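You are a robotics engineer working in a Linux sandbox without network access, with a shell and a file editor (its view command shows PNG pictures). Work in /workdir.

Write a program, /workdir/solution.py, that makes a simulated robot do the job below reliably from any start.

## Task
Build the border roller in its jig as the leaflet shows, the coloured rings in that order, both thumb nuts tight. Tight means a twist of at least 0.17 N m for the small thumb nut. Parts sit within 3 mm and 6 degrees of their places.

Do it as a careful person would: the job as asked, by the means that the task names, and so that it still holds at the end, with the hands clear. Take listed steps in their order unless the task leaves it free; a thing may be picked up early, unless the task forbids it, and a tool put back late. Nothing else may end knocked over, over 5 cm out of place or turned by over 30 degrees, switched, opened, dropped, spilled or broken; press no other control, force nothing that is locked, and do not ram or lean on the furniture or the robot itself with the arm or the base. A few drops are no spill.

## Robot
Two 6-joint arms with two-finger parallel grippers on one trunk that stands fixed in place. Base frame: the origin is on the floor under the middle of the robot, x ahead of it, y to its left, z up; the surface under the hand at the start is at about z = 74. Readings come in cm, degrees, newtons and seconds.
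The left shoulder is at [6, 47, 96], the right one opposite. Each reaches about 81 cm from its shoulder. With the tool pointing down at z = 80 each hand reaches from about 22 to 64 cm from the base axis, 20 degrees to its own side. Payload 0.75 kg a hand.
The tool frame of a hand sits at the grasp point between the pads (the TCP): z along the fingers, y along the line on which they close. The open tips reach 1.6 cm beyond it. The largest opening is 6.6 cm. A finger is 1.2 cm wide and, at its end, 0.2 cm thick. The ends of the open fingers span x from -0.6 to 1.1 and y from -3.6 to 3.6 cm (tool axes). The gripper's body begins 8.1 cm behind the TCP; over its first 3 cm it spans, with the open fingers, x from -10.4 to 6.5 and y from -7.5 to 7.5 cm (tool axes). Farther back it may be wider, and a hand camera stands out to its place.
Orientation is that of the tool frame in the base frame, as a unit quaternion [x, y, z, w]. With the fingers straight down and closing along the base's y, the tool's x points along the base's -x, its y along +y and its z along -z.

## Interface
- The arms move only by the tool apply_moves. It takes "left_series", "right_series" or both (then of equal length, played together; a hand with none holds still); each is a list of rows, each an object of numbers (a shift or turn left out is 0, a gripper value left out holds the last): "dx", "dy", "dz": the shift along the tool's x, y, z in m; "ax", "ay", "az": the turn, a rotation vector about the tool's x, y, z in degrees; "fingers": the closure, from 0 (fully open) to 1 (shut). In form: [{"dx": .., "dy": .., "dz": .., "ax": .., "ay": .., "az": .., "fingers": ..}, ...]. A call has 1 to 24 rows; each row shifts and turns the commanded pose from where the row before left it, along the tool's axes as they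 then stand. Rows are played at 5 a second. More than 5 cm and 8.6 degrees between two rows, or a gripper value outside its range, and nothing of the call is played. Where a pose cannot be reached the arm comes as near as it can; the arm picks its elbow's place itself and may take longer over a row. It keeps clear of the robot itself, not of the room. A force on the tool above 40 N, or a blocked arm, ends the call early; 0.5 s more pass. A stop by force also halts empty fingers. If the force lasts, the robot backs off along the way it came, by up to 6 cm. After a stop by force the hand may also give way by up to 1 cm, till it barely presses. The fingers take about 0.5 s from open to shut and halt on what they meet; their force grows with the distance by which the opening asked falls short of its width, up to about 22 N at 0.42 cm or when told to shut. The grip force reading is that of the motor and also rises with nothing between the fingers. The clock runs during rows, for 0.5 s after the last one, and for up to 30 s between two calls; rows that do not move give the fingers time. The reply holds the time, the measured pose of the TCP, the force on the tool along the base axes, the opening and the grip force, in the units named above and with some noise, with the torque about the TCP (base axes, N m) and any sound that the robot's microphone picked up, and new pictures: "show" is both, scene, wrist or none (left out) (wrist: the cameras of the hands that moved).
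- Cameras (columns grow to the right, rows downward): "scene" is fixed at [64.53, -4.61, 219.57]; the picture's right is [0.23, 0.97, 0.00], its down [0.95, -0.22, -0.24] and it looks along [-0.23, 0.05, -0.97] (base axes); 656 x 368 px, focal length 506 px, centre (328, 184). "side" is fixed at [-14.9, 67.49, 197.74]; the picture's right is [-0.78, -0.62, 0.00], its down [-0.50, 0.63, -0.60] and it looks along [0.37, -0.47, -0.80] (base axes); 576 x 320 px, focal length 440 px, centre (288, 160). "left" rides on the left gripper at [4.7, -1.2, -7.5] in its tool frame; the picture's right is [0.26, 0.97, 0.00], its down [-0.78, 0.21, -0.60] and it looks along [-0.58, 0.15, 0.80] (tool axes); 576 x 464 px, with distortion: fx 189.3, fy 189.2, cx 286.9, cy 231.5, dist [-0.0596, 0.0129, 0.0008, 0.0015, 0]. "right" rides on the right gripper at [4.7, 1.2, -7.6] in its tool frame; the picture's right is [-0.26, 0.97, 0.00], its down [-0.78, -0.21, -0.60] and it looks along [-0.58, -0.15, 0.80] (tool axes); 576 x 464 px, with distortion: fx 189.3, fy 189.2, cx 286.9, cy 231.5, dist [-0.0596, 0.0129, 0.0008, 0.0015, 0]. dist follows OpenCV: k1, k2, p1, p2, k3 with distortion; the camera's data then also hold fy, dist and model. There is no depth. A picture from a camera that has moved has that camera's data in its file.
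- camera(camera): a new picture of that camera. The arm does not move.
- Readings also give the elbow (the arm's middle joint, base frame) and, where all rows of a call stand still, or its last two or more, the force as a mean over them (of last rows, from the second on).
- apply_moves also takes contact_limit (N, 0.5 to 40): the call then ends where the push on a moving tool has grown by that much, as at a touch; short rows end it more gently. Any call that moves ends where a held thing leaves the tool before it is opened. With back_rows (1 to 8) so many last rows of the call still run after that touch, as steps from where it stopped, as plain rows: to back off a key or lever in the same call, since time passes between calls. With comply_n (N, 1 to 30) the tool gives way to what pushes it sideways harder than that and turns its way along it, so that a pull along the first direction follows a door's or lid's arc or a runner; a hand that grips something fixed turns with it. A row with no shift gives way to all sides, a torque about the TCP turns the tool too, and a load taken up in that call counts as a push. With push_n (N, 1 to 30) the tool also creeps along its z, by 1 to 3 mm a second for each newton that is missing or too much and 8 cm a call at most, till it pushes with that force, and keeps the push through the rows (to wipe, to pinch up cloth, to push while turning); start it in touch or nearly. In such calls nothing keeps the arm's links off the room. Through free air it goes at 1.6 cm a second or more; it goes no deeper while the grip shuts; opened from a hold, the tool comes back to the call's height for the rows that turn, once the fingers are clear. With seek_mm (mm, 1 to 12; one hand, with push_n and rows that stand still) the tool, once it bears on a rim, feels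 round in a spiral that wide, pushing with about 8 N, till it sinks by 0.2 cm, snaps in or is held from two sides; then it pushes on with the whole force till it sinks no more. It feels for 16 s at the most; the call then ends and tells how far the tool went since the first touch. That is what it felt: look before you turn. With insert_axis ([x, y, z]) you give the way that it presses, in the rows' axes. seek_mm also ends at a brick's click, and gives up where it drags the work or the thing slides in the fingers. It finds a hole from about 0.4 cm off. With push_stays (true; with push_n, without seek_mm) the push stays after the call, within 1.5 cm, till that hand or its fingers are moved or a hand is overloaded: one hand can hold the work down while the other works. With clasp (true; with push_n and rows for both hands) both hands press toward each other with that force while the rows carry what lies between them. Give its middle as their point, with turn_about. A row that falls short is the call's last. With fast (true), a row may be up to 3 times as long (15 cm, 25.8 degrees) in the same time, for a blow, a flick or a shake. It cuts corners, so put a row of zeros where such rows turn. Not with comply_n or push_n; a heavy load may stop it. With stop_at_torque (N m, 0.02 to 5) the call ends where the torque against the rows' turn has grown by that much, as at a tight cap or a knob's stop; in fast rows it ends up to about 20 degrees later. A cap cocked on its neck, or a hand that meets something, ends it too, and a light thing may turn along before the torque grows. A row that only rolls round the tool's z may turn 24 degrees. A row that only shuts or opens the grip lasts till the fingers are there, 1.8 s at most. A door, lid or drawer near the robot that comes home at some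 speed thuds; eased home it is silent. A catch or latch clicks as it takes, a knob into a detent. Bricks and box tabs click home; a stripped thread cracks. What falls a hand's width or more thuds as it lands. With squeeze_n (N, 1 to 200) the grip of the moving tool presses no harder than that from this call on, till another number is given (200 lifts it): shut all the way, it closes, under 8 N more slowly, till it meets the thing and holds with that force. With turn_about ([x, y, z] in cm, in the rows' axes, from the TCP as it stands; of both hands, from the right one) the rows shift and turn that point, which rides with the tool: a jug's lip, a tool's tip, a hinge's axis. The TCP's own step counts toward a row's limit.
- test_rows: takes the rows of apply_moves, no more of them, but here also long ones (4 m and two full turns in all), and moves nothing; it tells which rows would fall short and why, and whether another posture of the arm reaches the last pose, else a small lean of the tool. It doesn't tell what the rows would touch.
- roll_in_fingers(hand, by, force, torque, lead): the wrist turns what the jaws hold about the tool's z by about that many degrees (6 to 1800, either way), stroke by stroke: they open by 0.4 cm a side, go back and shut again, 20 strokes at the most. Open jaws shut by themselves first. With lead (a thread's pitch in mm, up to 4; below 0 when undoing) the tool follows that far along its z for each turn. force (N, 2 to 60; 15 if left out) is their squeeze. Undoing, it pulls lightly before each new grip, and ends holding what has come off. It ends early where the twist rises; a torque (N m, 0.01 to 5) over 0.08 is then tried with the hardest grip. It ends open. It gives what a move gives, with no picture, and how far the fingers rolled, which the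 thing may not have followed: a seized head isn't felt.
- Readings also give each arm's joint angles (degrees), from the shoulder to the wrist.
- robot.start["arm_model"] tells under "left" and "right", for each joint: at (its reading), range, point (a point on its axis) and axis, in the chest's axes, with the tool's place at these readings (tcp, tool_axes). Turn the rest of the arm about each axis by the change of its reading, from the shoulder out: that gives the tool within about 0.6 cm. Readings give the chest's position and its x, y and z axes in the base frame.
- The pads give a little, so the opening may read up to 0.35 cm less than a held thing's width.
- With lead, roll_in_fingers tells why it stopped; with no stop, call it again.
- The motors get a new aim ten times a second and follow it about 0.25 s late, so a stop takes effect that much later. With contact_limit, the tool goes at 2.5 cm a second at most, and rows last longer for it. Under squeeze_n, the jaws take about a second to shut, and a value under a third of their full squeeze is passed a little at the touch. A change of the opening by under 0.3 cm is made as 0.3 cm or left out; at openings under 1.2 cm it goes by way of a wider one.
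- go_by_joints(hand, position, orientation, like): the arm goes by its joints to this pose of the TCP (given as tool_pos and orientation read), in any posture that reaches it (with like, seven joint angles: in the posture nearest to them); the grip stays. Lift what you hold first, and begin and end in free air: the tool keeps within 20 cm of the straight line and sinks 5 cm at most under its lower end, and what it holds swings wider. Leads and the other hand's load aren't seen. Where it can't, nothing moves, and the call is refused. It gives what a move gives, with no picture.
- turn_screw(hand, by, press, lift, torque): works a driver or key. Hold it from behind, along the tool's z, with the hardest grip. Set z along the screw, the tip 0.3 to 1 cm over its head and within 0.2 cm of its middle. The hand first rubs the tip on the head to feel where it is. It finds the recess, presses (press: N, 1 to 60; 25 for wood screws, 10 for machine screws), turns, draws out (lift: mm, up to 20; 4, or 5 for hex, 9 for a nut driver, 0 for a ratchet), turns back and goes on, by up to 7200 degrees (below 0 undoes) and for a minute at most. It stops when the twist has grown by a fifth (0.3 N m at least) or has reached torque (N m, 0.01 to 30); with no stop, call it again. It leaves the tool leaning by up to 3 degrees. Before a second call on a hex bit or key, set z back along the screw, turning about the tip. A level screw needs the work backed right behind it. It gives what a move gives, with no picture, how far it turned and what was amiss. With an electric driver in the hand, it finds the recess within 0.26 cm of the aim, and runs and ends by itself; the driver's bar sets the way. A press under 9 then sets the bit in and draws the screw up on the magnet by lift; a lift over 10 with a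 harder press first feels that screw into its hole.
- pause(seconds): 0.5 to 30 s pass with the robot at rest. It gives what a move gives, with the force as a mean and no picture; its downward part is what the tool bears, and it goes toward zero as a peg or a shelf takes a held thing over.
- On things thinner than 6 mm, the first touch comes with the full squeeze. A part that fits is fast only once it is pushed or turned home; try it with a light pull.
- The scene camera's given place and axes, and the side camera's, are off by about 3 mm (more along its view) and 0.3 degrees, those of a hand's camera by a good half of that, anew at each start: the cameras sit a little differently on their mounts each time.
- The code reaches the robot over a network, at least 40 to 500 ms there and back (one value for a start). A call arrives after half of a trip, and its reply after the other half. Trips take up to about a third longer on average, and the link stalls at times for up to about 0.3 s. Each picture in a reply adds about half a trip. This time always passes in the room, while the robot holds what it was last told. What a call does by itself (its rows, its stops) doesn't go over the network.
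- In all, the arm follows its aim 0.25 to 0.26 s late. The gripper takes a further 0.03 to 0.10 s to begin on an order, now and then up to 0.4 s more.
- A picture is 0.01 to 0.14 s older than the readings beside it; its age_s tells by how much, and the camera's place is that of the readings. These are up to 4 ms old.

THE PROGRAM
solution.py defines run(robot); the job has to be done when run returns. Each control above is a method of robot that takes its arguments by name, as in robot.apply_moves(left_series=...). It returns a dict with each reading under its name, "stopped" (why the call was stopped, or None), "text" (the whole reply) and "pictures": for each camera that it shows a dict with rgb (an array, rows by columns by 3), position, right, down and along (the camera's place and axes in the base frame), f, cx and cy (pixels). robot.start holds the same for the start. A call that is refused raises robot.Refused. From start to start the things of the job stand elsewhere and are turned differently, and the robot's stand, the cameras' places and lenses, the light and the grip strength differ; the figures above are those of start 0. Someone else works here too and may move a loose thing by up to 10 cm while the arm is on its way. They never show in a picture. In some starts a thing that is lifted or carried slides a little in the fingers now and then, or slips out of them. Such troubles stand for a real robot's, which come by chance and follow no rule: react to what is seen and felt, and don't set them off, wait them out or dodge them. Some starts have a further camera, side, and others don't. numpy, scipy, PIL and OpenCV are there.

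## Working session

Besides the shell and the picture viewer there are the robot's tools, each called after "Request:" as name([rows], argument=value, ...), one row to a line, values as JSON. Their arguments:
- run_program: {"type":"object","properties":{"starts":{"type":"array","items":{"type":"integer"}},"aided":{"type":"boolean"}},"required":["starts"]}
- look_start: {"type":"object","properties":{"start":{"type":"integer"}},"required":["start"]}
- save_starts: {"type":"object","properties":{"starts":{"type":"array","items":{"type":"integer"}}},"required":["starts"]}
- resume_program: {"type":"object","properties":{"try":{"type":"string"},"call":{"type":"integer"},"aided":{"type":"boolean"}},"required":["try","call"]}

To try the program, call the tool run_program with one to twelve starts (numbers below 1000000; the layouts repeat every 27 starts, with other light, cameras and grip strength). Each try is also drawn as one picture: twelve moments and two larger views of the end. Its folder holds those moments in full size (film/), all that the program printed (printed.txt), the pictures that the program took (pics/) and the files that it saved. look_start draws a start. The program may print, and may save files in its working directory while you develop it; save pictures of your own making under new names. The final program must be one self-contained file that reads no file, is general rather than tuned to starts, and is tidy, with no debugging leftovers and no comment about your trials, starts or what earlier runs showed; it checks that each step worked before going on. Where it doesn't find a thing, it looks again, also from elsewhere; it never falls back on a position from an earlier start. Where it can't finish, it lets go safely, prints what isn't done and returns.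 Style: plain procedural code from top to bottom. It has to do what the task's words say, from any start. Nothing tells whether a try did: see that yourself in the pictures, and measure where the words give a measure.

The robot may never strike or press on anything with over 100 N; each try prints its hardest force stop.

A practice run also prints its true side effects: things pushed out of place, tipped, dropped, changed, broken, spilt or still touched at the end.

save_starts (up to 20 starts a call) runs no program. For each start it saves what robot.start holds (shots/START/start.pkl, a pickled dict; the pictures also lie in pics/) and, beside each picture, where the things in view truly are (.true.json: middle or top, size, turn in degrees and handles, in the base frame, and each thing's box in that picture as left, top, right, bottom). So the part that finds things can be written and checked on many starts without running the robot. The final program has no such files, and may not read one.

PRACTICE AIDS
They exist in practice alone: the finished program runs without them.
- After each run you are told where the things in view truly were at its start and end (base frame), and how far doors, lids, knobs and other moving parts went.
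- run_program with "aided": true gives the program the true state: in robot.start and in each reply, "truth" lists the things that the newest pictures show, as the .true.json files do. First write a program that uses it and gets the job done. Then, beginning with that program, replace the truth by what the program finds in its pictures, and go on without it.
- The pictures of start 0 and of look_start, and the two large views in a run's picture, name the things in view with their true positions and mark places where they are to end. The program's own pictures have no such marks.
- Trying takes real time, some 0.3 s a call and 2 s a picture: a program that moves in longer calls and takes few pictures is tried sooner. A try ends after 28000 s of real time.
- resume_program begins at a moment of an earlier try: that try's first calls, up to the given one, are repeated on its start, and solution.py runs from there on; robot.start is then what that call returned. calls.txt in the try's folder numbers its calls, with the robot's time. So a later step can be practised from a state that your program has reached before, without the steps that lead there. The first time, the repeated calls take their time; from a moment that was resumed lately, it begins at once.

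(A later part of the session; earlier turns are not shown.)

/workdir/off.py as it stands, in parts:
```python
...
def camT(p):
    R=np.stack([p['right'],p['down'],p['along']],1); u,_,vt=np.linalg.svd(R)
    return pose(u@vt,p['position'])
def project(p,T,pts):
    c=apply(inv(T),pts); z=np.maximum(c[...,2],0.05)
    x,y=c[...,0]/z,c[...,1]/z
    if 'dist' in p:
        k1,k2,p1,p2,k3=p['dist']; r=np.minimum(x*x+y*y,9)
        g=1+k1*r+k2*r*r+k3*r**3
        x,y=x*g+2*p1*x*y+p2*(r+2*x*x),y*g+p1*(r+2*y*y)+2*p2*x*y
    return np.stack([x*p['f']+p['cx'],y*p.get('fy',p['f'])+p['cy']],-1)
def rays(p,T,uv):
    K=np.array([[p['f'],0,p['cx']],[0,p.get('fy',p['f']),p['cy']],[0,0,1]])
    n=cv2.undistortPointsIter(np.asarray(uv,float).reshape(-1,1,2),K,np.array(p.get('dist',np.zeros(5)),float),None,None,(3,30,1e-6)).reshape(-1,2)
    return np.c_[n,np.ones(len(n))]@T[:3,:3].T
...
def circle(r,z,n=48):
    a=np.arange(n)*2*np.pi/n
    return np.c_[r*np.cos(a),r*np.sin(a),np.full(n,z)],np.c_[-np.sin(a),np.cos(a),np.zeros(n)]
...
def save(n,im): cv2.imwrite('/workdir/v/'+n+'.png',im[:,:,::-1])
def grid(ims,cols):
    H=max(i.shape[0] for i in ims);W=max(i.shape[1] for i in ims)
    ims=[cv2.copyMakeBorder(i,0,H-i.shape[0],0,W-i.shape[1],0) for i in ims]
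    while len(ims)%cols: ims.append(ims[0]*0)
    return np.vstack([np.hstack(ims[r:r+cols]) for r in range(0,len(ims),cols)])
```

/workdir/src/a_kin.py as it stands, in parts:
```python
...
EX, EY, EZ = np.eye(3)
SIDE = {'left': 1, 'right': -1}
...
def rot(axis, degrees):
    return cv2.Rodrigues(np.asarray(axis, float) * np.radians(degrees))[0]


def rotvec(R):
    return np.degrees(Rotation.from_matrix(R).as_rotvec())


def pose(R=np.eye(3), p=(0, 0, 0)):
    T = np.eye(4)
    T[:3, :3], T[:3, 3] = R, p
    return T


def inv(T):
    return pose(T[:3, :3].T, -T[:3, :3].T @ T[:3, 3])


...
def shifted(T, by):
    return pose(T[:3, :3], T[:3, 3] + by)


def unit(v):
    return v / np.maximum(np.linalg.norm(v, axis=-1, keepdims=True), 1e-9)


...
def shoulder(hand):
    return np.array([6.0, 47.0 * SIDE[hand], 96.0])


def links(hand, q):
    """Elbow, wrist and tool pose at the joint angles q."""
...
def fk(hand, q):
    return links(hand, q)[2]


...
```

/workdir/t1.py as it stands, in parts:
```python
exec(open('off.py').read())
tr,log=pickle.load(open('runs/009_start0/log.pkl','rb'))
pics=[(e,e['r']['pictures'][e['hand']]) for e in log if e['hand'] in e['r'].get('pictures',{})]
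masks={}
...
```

```bash
cd /workdir; cat > t2.py <<'EOF'
exec(open('off.py').read())
out=pickle.load(open('loc0.pkl','rb'))
def feats(h,q):
    e,w,T=links(h,q); s=shoulder(h); u=unit((w-s)*[1,1,0]); t=T[:3,3]
    xe,xw,xt=(e-s)@u,(w-s)@u,(t-s)@u
    return xe,xw,xt
for h in SIDE:
    D=[o for i,o in enumerate(out) if o['hand']==h and o['inl']>100 and i not in (27,30)]
    M=inv(fk(h,D[0]['q']))@camT(D[0]['p']); print(h,'mount',M[:3,3],M[:3,:3].round(3).tolist())
    for mode in range(4):
        def model(x,o):
            xe,xw,xt=feats(h,o['q']); dq=x[:6].copy()
            if mode>=2:
                dq[1]+=x[12]*(xw-45)/10; dq[2]+=x[13]*(xw-xe-25)/10; dq[4]+=x[14]*(xt-xw)/10
            T=fk(h,o['q']+dq)
            if mode>=1: T=T@pose(rot(x[9:12],1),x[6:9])
            if mode>=3: T=pose(rot(x[18:21],1),x[15:18]+shoulder(h))@shifted(T,-shoulder(h))
            return T@inv(fk(h,o['q']))@camT(o['p'])
        def fun(x):
            r=[]
            for o in D:
                T=model(x,o); r+=list((T[:3,3]-o['T'][:3,3])*10)+list(rotvec(T[:3,:3]@o['T'][:3,:3].T)*3)
            return np.r_[r,x*0.03]
        s=least_squares(fun,np.zeros(21),loss='soft_l1')
        r=s.fun[:-21].reshape(-1,6)/[10,10,10,3,3,3]
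        print(mode,s.x,'rms',r.std(0))
    print(r)
EOF
python3 t2.py
```

```text
left mount [ 4.76 -1.24 -7.51] [[0.256, -0.775, -0.577], [0.967, 0.205, 0.154], [-0.001, -0.598, 0.802]]
0 [-1.33  0.37 -0.71  2.97  1.36 -0.08  0.    0.    0.    0.    0.    0.    0.    0.    0.    0.    0.    0.    0.    0.    0.  ] rms [0.1  0.15 0.07 0.17 0.13 0.09]
1 [-1.15  0.03 -0.29  2.77  1.24  0.1  -0.16  0.09  0.1   0.18  0.05 -0.11  0.    0.    0.    0.    0.    0.    0.    0.    0.  ] rms [0.1  0.12 0.05 0.14 0.15 0.09]
2 [-1.15  0.11 -0.28  2.76  1.24  0.11 -0.18  0.07  0.01  0.2   0.01 -0.1  -0.16  0.3  -0.25  0.    0.    0.    0.    0.    0.  ] rms [0.1  0.13 0.03 0.15 0.11 0.09]
3 [-0.35 -0.08  0.16  2.77  1.06  0.29 -0.17  0.04  0.06 -0.01  0.01 -0.31 -0.06  0.1  -0.16  0.41  0.2  -0.   -0.17  0.02  0.36] rms [0.08 0.09 0.04 0.17 0.14 0.08]
[[-0.06 -0.09 -0.03  0.11 -0.03 -0.03]
 [-0.01  0.   -0.    0.1   0.03 -0.  ]
 [-0.15 -0.12  0.02  0.08 -0.1  -0.  ]
 [ 0.11  0.09  0.09 -0.06  0.28 -0.07]
 [ 0.05  0.09  0.06 -0.08  0.13 -0.03]
 [-0.11 -0.02 -0.01  0.07 -0.13 -0.04]
 [ 0.07  0.1  -0.02 -0.06  0.2   0.05]
 [ 0.05 -0.03  0.05  0.02  0.16 -0.03]
 [ 0.02 -0.01  0.02 -0.02  0.08 -0.03]
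 [ 0.15  0.21 -0.07 -0.53  0.07 -0.28]
 [-0.02 -0.08 -0.01  0.23 -0.1   0.05]
 [ 0.   -0.06 -0.01  0.12 -0.13 -0.01]
 [-0.03 -0.02 -0.06  0.03 -0.18  0.01]
 [-0.07  0.05 -0.    0.09 -0.13 -0.08]
 [-0.01 -0.   -0.   -0.02 -0.04 -0.03]]
right mount [ 4.7   1.23 -7.56] [[-0.256, -0.775, -0.578], [0.967, -0.205, -0.153], [0.001, -0.597, 0.802]]
0 [-0.34  2.41 -3.46 -2.47  5.38  0.74  0.    0.    0.    0.    0.    0.    0.    0.    0.    0.    0.    0.    0.    0.    0.  ] rms [0.04 0.17 0.23 0.23 0.27 0.17]
1 [ 0.04  1.49 -1.9  -2.89  4.58  0.68 -0.43 -0.13  0.13 -0.33  0.32  0.66  0.    0.    0.    0.    0.    0.    0.    0.    0.  ] rms [0.06 0.13 0.18 0.11 0.21 0.04]
2 [-0.15  1.44 -1.53 -2.57  4.38  0.54 -0.66 -0.07 -0.12 -0.05  0.04  0.55 -0.2   1.16 -0.64  0.    0.    0.    0.    0.    0.  ] rms [0.05 0.08 0.09 0.15 0.35 0.06]
3 [ 0.35  0.52 -0.73 -2.71  4.51  0.99 -0.15  0.02  0.13 -0.17 -0.08  0.97 -0.03  0.28 -0.14  1.12  0.05  0.03 -0.19  0.14  0.34] rms [0.05 0.02 0.04 0.06 0.24 0.04]
[[ 0.    0.02  0.06  0.   -0.04  0.1 ]
 [-0.05  0.01 -0.03 -0.02  0.01 -0.03]
 [-0.03 -0.   -0.02 -0.02 -0.05 -0.03]
 [-0.03 -0.   -0.02 -0.03 -0.05 -0.02]
 [-0.02  0.03 -0.02 -0.08 -0.09 -0.03]
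 [ 0.04 -0.04  0.   -0.    0.12 -0.04]
 [-0.04 -0.01  0.01  0.04  0.08 -0.04]
 [ 0.07 -0.02  0.02  0.02  0.22  0.01]
 [ 0.08 -0.05  0.04  0.08  0.21  0.02]
 [ 0.06  0.02  0.03 -0.1   0.19 -0.03]
 [-0.12  0.01 -0.07  0.04 -0.6  -0.01]
 [-0.01  0.02 -0.07 -0.12 -0.5  -0.04]
 [ 0.04  0.    0.05 -0.02  0.05  0.07]]
```

View /workdir/v/a.png

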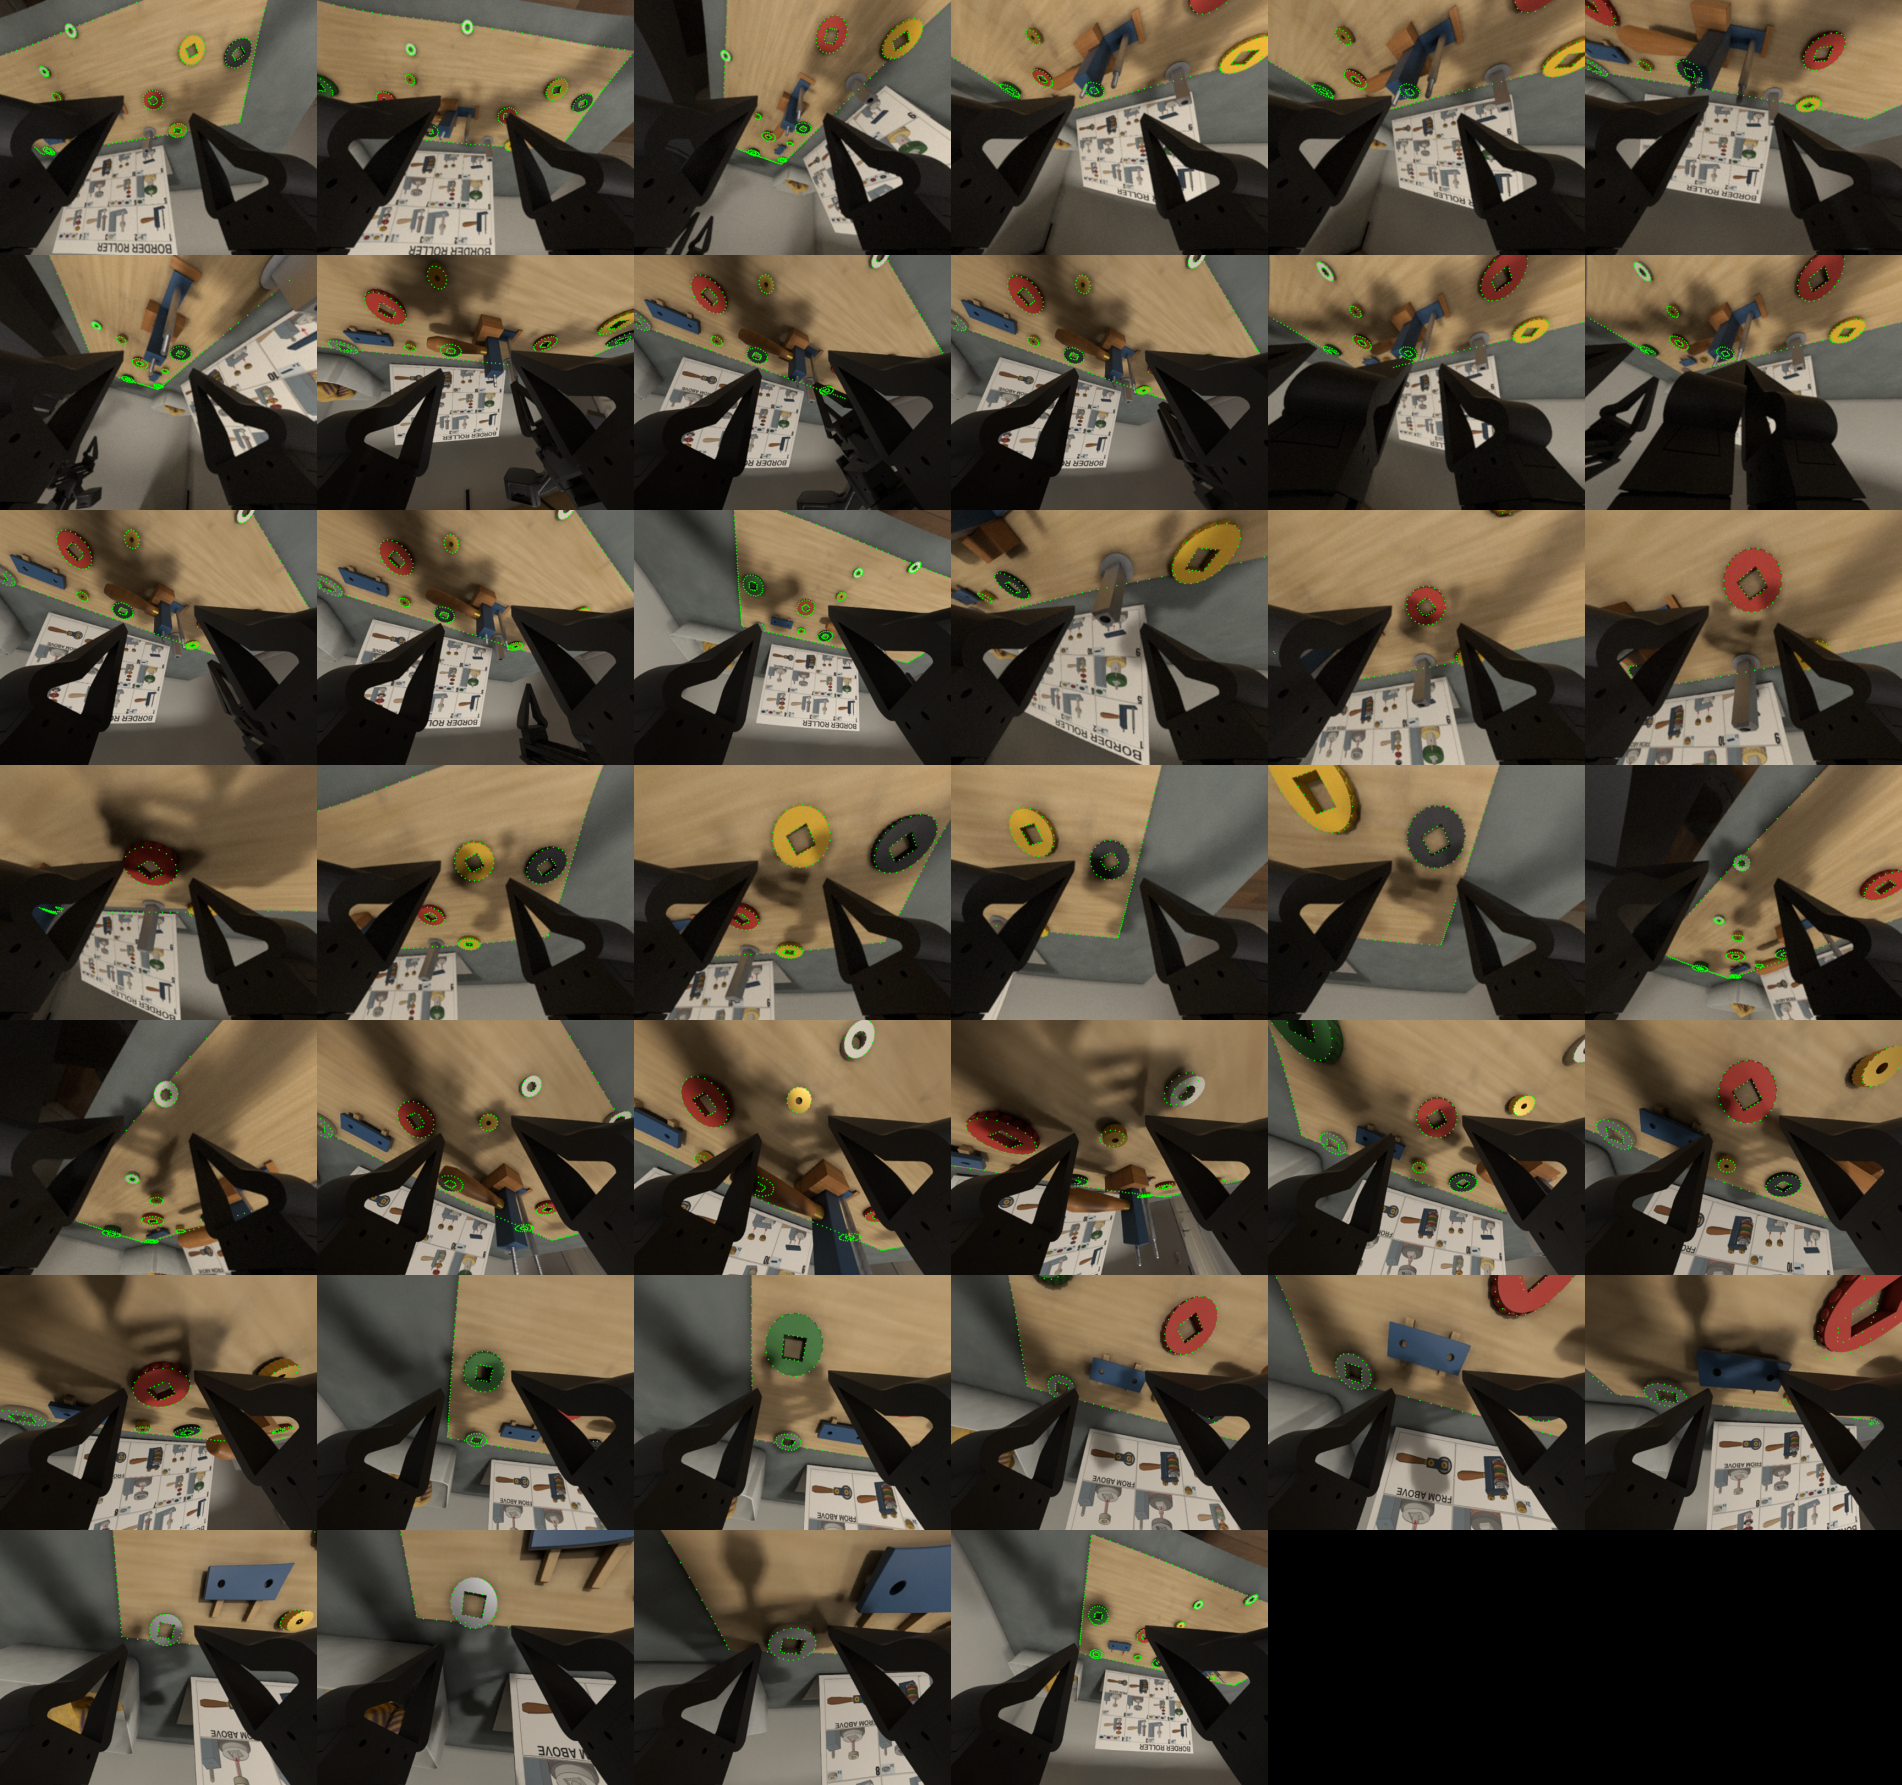

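```bash
cd /workdir; cat > t3.py <<'EOF'
exec(open('off.py').read())
out=pickle.load(open('loc0.pkl','rb'))
def rect_view(o,origin,u,v,ur,vr,sc=50):
    us=np.arange(ur[0],ur[1],1/sc); vs=np.arange(vr[1],vr[0],-1/sc)
    U,V=np.meshgrid(us,vs); X=np.array(origin)+U[...,None]*u+V[...,None]*v
    uv=project(o['p'],o['T'],X).astype(np.float32)
    im=cv2.remap(o['p']['rgb'],uv[...,0],uv[...,1],cv2.INTER_CUBIC)
    im=(255*(im/255.)**0.7).astype(np.uint8)
    for a in range(int(np.ceil(ur[0])),int(ur[1])+1):
        x=int((a-ur[0])*sc)
        for b in range(int(np.ceil(vr[0])),int(vr[1])+1):
            y=int((vr[1]-b)*sc); cv2.circle(im,(x,y),1,(0,255,0),-1)
            if a==int(np.ceil(ur[0])): cv2.putText(im,str(b),(2,y+4),0,0.4,(255,255,0),1)
        cv2.putText(im,str(a),(x-5,12),0,0.4,(255,255,0),1)
    return im
if __name__=='__main__':
    ims=[rect_view(out[i],[44.5,0,0],EY,EZ,(-2,11.5),(73.5,90),45) for i in (4,5,7,27)]
    ims+=[rect_view(out[i],[43.0,0,0],EY,EZ,(-2,11.5),(73.5,90),45) for i in (5,27)]
    save('a',grid(ims,3))
EOF
python3 t3.py
```

```text
(no output)
```

View /workdir/v/a.png

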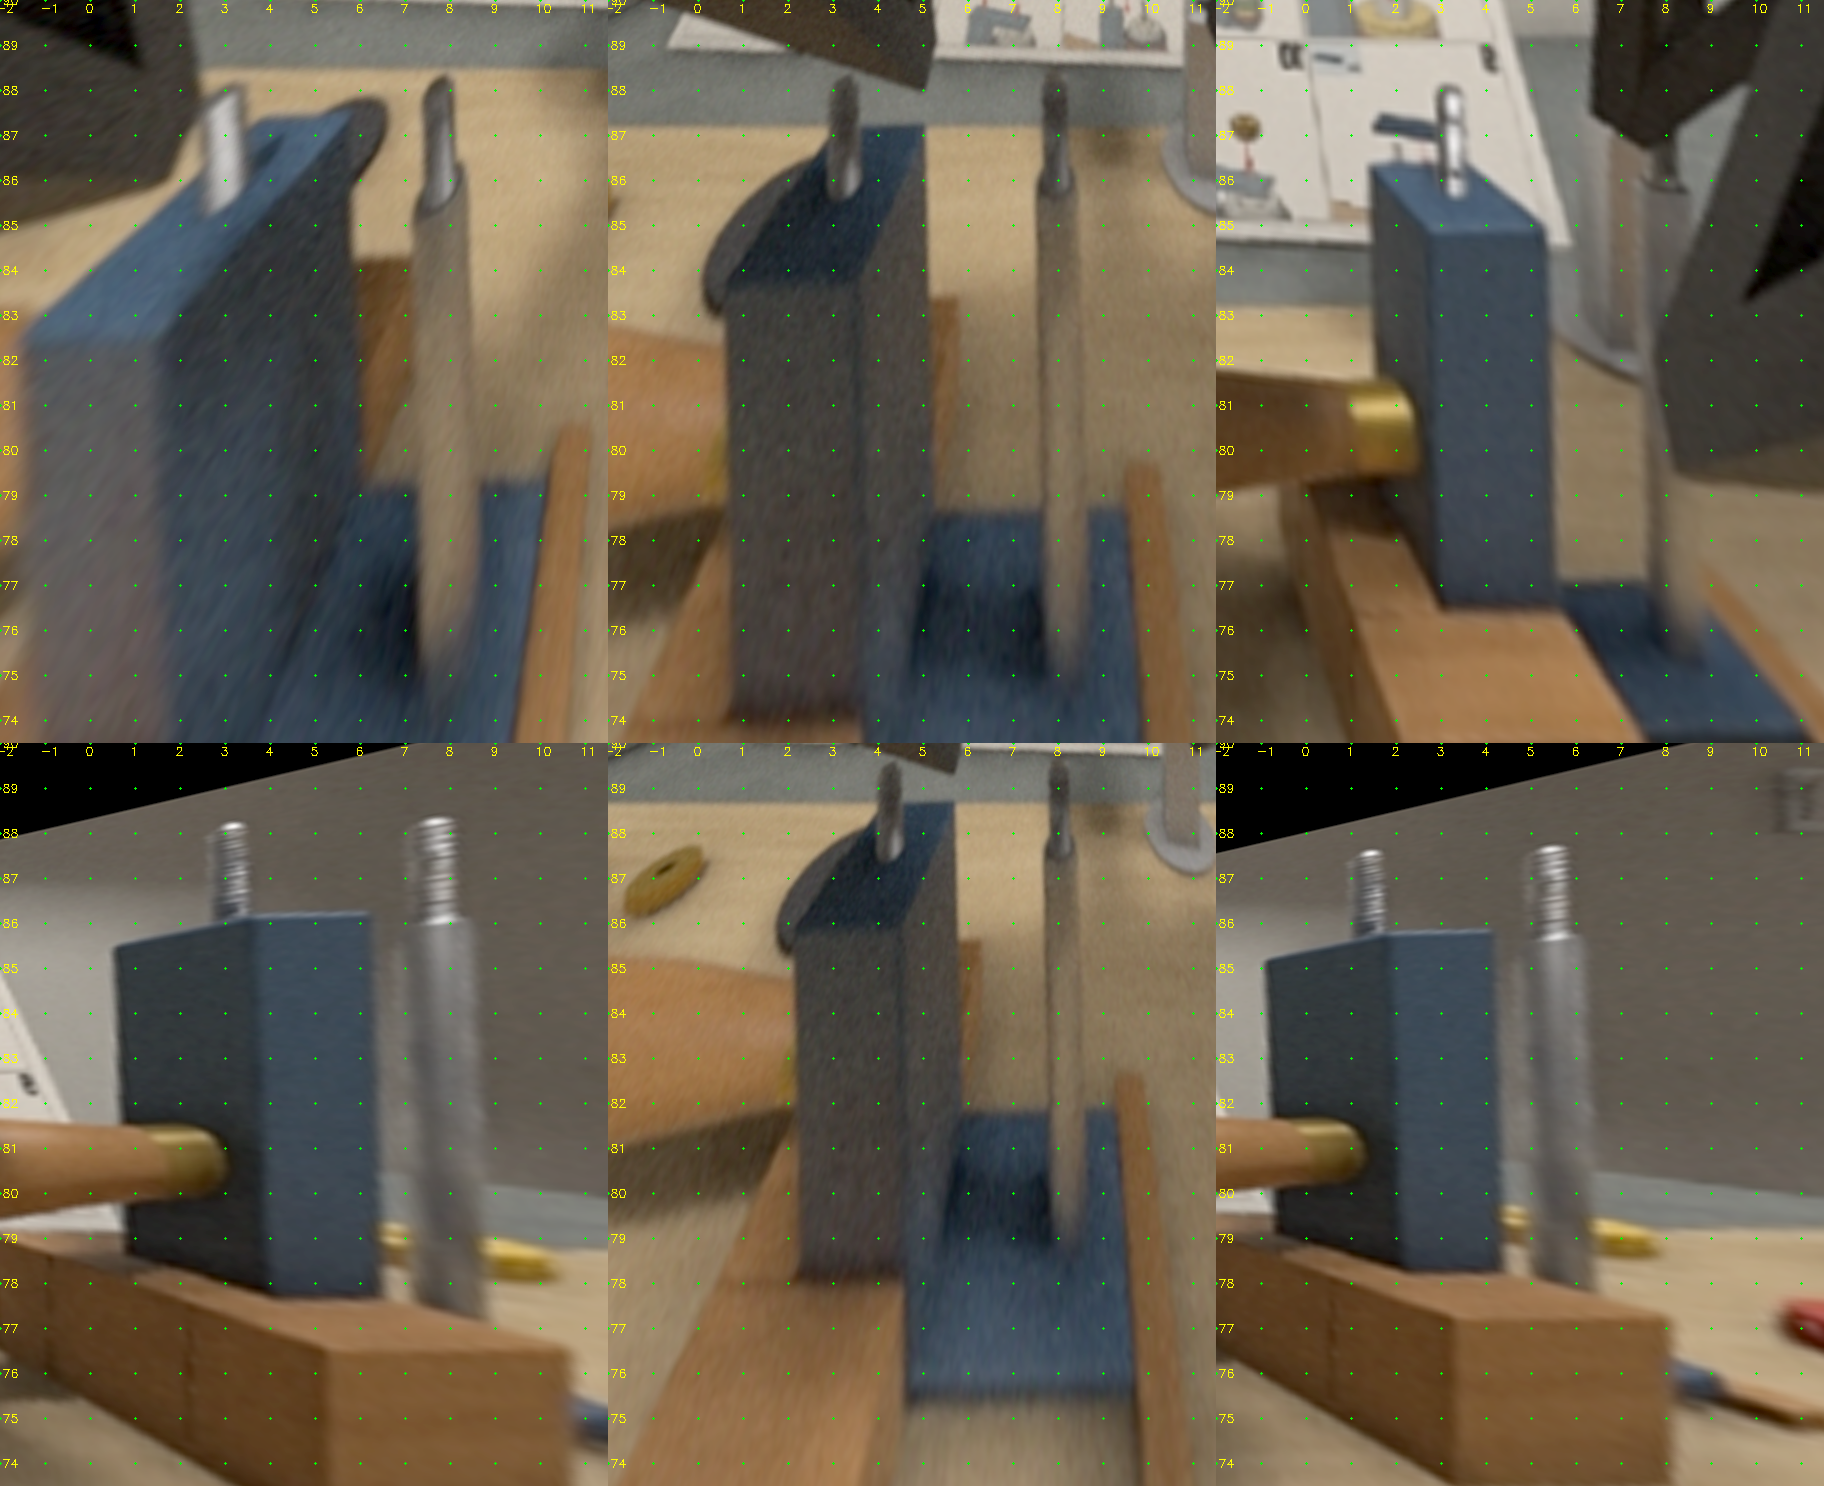

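```bash
cd /workdir; cat > t4.py <<'EOF'
exec(open('off.py').read())
tr,log=pickle.load(open('runs/009_start0/log.pkl','rb'))
pics=[(e,e['r']['pictures'][e['hand']]) for e in log if e['hand'] in e['r'].get('pictures',{})]
ims=[]
for i in (17,10,11):
    e,p=pics[i]; print(e['r']['left_width'],e['r']['left_gripper_force'])
    im=p['rgb'][140:464,60:520]; im=(255*np.clip(im/120.,0,1)**0.7).astype(np.uint8)
    im=cv2.resize(im,None,fx=2,fy=2,interpolation=cv2.INTER_CUBIC)
    for x in range(80,520,20):
        cv2.putText(im,str(x),((x-60)*2-10,10),0,0.35,(255,0,0),1)
        for y in range(160,464,20): cv2.circle(im,((x-60)*2,(y-140)*2),1,(0,255,0),-1)
    for y in range(160,464,20): cv2.putText(im,str(y),(0,(y-140)*2+4),0,0.35,(255,0,0),1)
    ims.append(im)
e,p=pics[13]; im=p['rgb'][300:464,346:576]; im=(255*np.clip(im/120.,0,1)**0.7).astype(np.uint8);ims.append(cv2.resize(im,None,fx=4,fy=4,interpolation=cv2.INTER_CUBIC))
save('a',grid(ims,2))
EOF
python3 t4.py
```

```text
6.58 0.1
2.59 0.1
0.0 17.6
```

View /workdir/v/a.png

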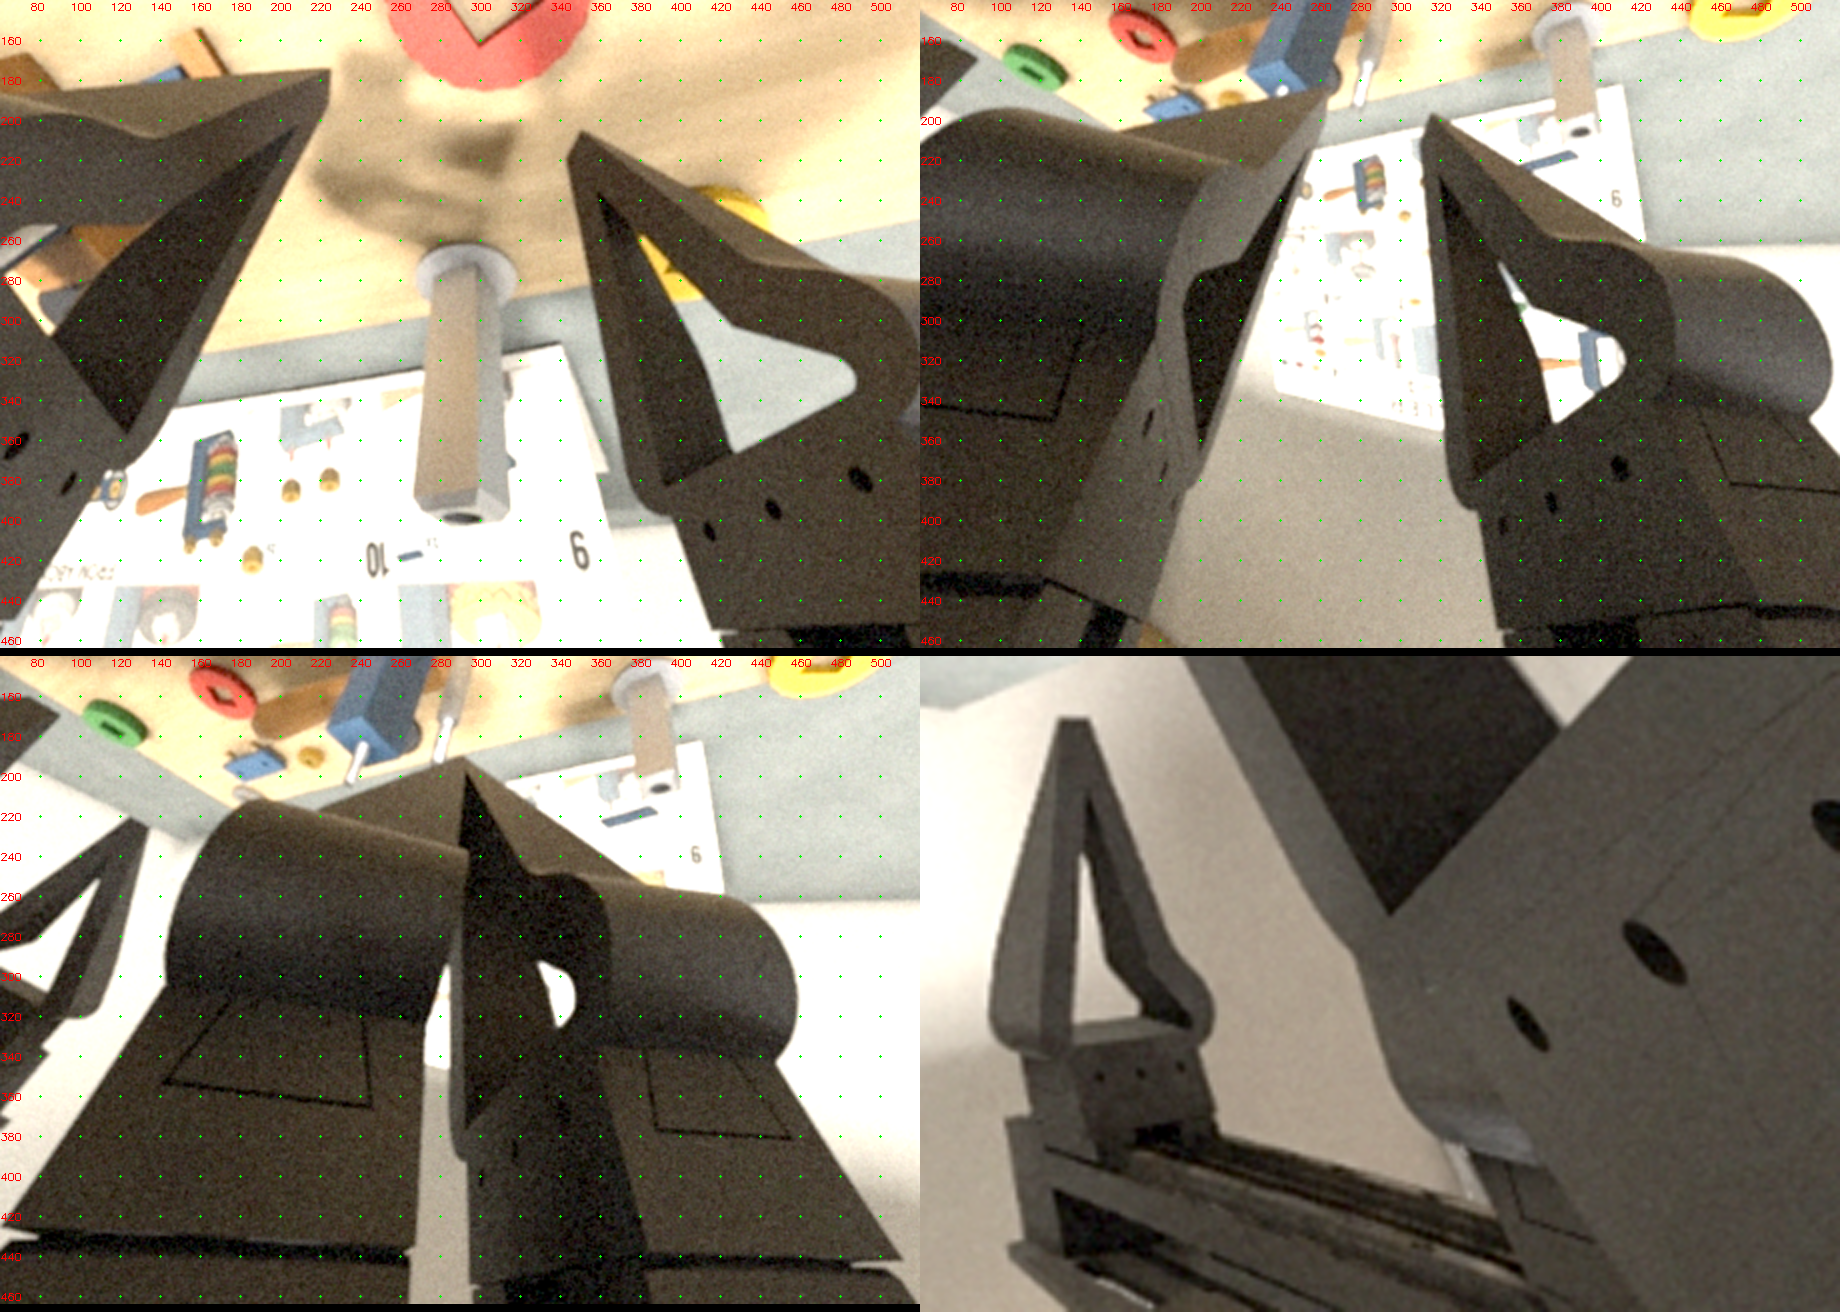

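```bash
cd /workdir; cat > t5.py <<'EOF'
exec(open('off.py').read())
tr,log=pickle.load(open('runs/009_start0/log.pkl','rb'))
pics=[(e,e['r']['pictures'][e['hand']]) for e in log if e['hand'] in e['r'].get('pictures',{})]
e,p=pics[17]; M=inv(fk('left',e['q']))@camT(p)
def onplane(uv,y):
    d=rays(p,M,uv); return M[:3,3]+d*((y-M[1,3])/d[:,1])[:,None]
print('R open',onplane([(350,205),(343,219),(376,380),(392,397),(435,272),(480,280),(505,297),(517,325),(415,452),(359,235),(394,381),(488,328)],3.29).tolist().__repr__()[:0]);
for n,uv,y in [('R open',[(350,205),(343,219),(376,380),(392,397),(435,272),(480,280),(505,297),(517,325),(415,452),(359,235),(394,381),(488,328)],3.29),
  ('R mid',[(317,197),(312,212),(323,380),(335,393),(365,254),(405,262),(428,280),(437,310),(348,452),(319,229),(335,377),(412,320)],1.295),
  ('L open',[(224,175),(223,192),(135,360),(140,210),(208,203),(124,354)],-3.29)]:
    print(n); print(onplane(uv,y)[:,[0,2]].T)
def tri(uv1,w1,uv2,w2,s):
    d1=rays(p,M,[uv1])[0]; d2=rays(p,M,[uv2])[0]
    o1=M[:3,3]-s*EY*w1/2; o2=M[:3,3]-s*EY*w2/2
    t=np.linalg.lstsq(np.c_[d1,-d2],o2-o1,rcond=None)[0]
    return (o1+t[0]*d1),(o2+t[1]*d2)
print(tri((350,205),6.58,(317,197),2.59,1),tri((343,219),6.58,(312,212),2.59,1))
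print(tri((224,175),6.58,(263,185),2.59,-1))
print(tri((490,379),6.58,(410,374),2.59,1))
print('bulge outer',tri((516,330),2.59,(458,315),0,1),tri((506,350),2.59,(448,343),0,1))
print('bulge L',tri((100,195),2.59,(186,212),0,-1))
print('outer edge L',tri((158,205),2.59,(210,216),0,-1))
EOF
python3 t5.py
```

```text
R open 
R open
[[ 0.93  0.03 -1.39 -0.91  2.28  2.92  3.02  2.82 -0.76  0.56 -0.6   2.41]
 [ 1.4   1.37 -5.73 -6.25 -4.43 -5.19 -5.64 -6.05 -7.27 -0.75 -5.96 -5.91]]
R mid
[[ 1.09  0.3  -0.92 -0.33  2.33  3.08  3.22  3.08 -0.17  0.59 -0.19  2.63]
 [ 0.98  0.83 -5.95 -6.35 -4.35 -5.31 -5.81 -6.19 -7.3  -1.04 -6.07 -6.09]]
L open
[[ 0.98  0.05 -0.6   2.57  0.67  0.05]
 [ 1.16  1.22 -6.03 -4.73 -1.05 -6.13]]
(array([0.68, 0.29, 1.98]), array([0.66, 0.29, 1.97])) (array([-0.39,  0.4 ,  2.15]), array([-0.41,  0.4 ,  2.14]))
(array([ 0.76, -0.12,  1.66]), array([ 0.73, -0.12,  1.65]))
(array([ 1.32,  0.8 , -6.37]), array([ 1.32,  0.8 , -6.38]))
bulge outer (array([ 2.68,  2.17, -6.05]), array([ 2.75,  2.17, -5.98])) (array([ 2.3 ,  2.19, -6.23]), array([ 2.3 ,  2.19, -6.22]))
bulge L (array([ 2.91, -2.36, -5.  ]), array([ 2.92, -2.36, -4.99]))
outer edge L (array([ 1.82, -2.47, -3.44]), array([ 1.82, -2.47, -3.44]))
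```

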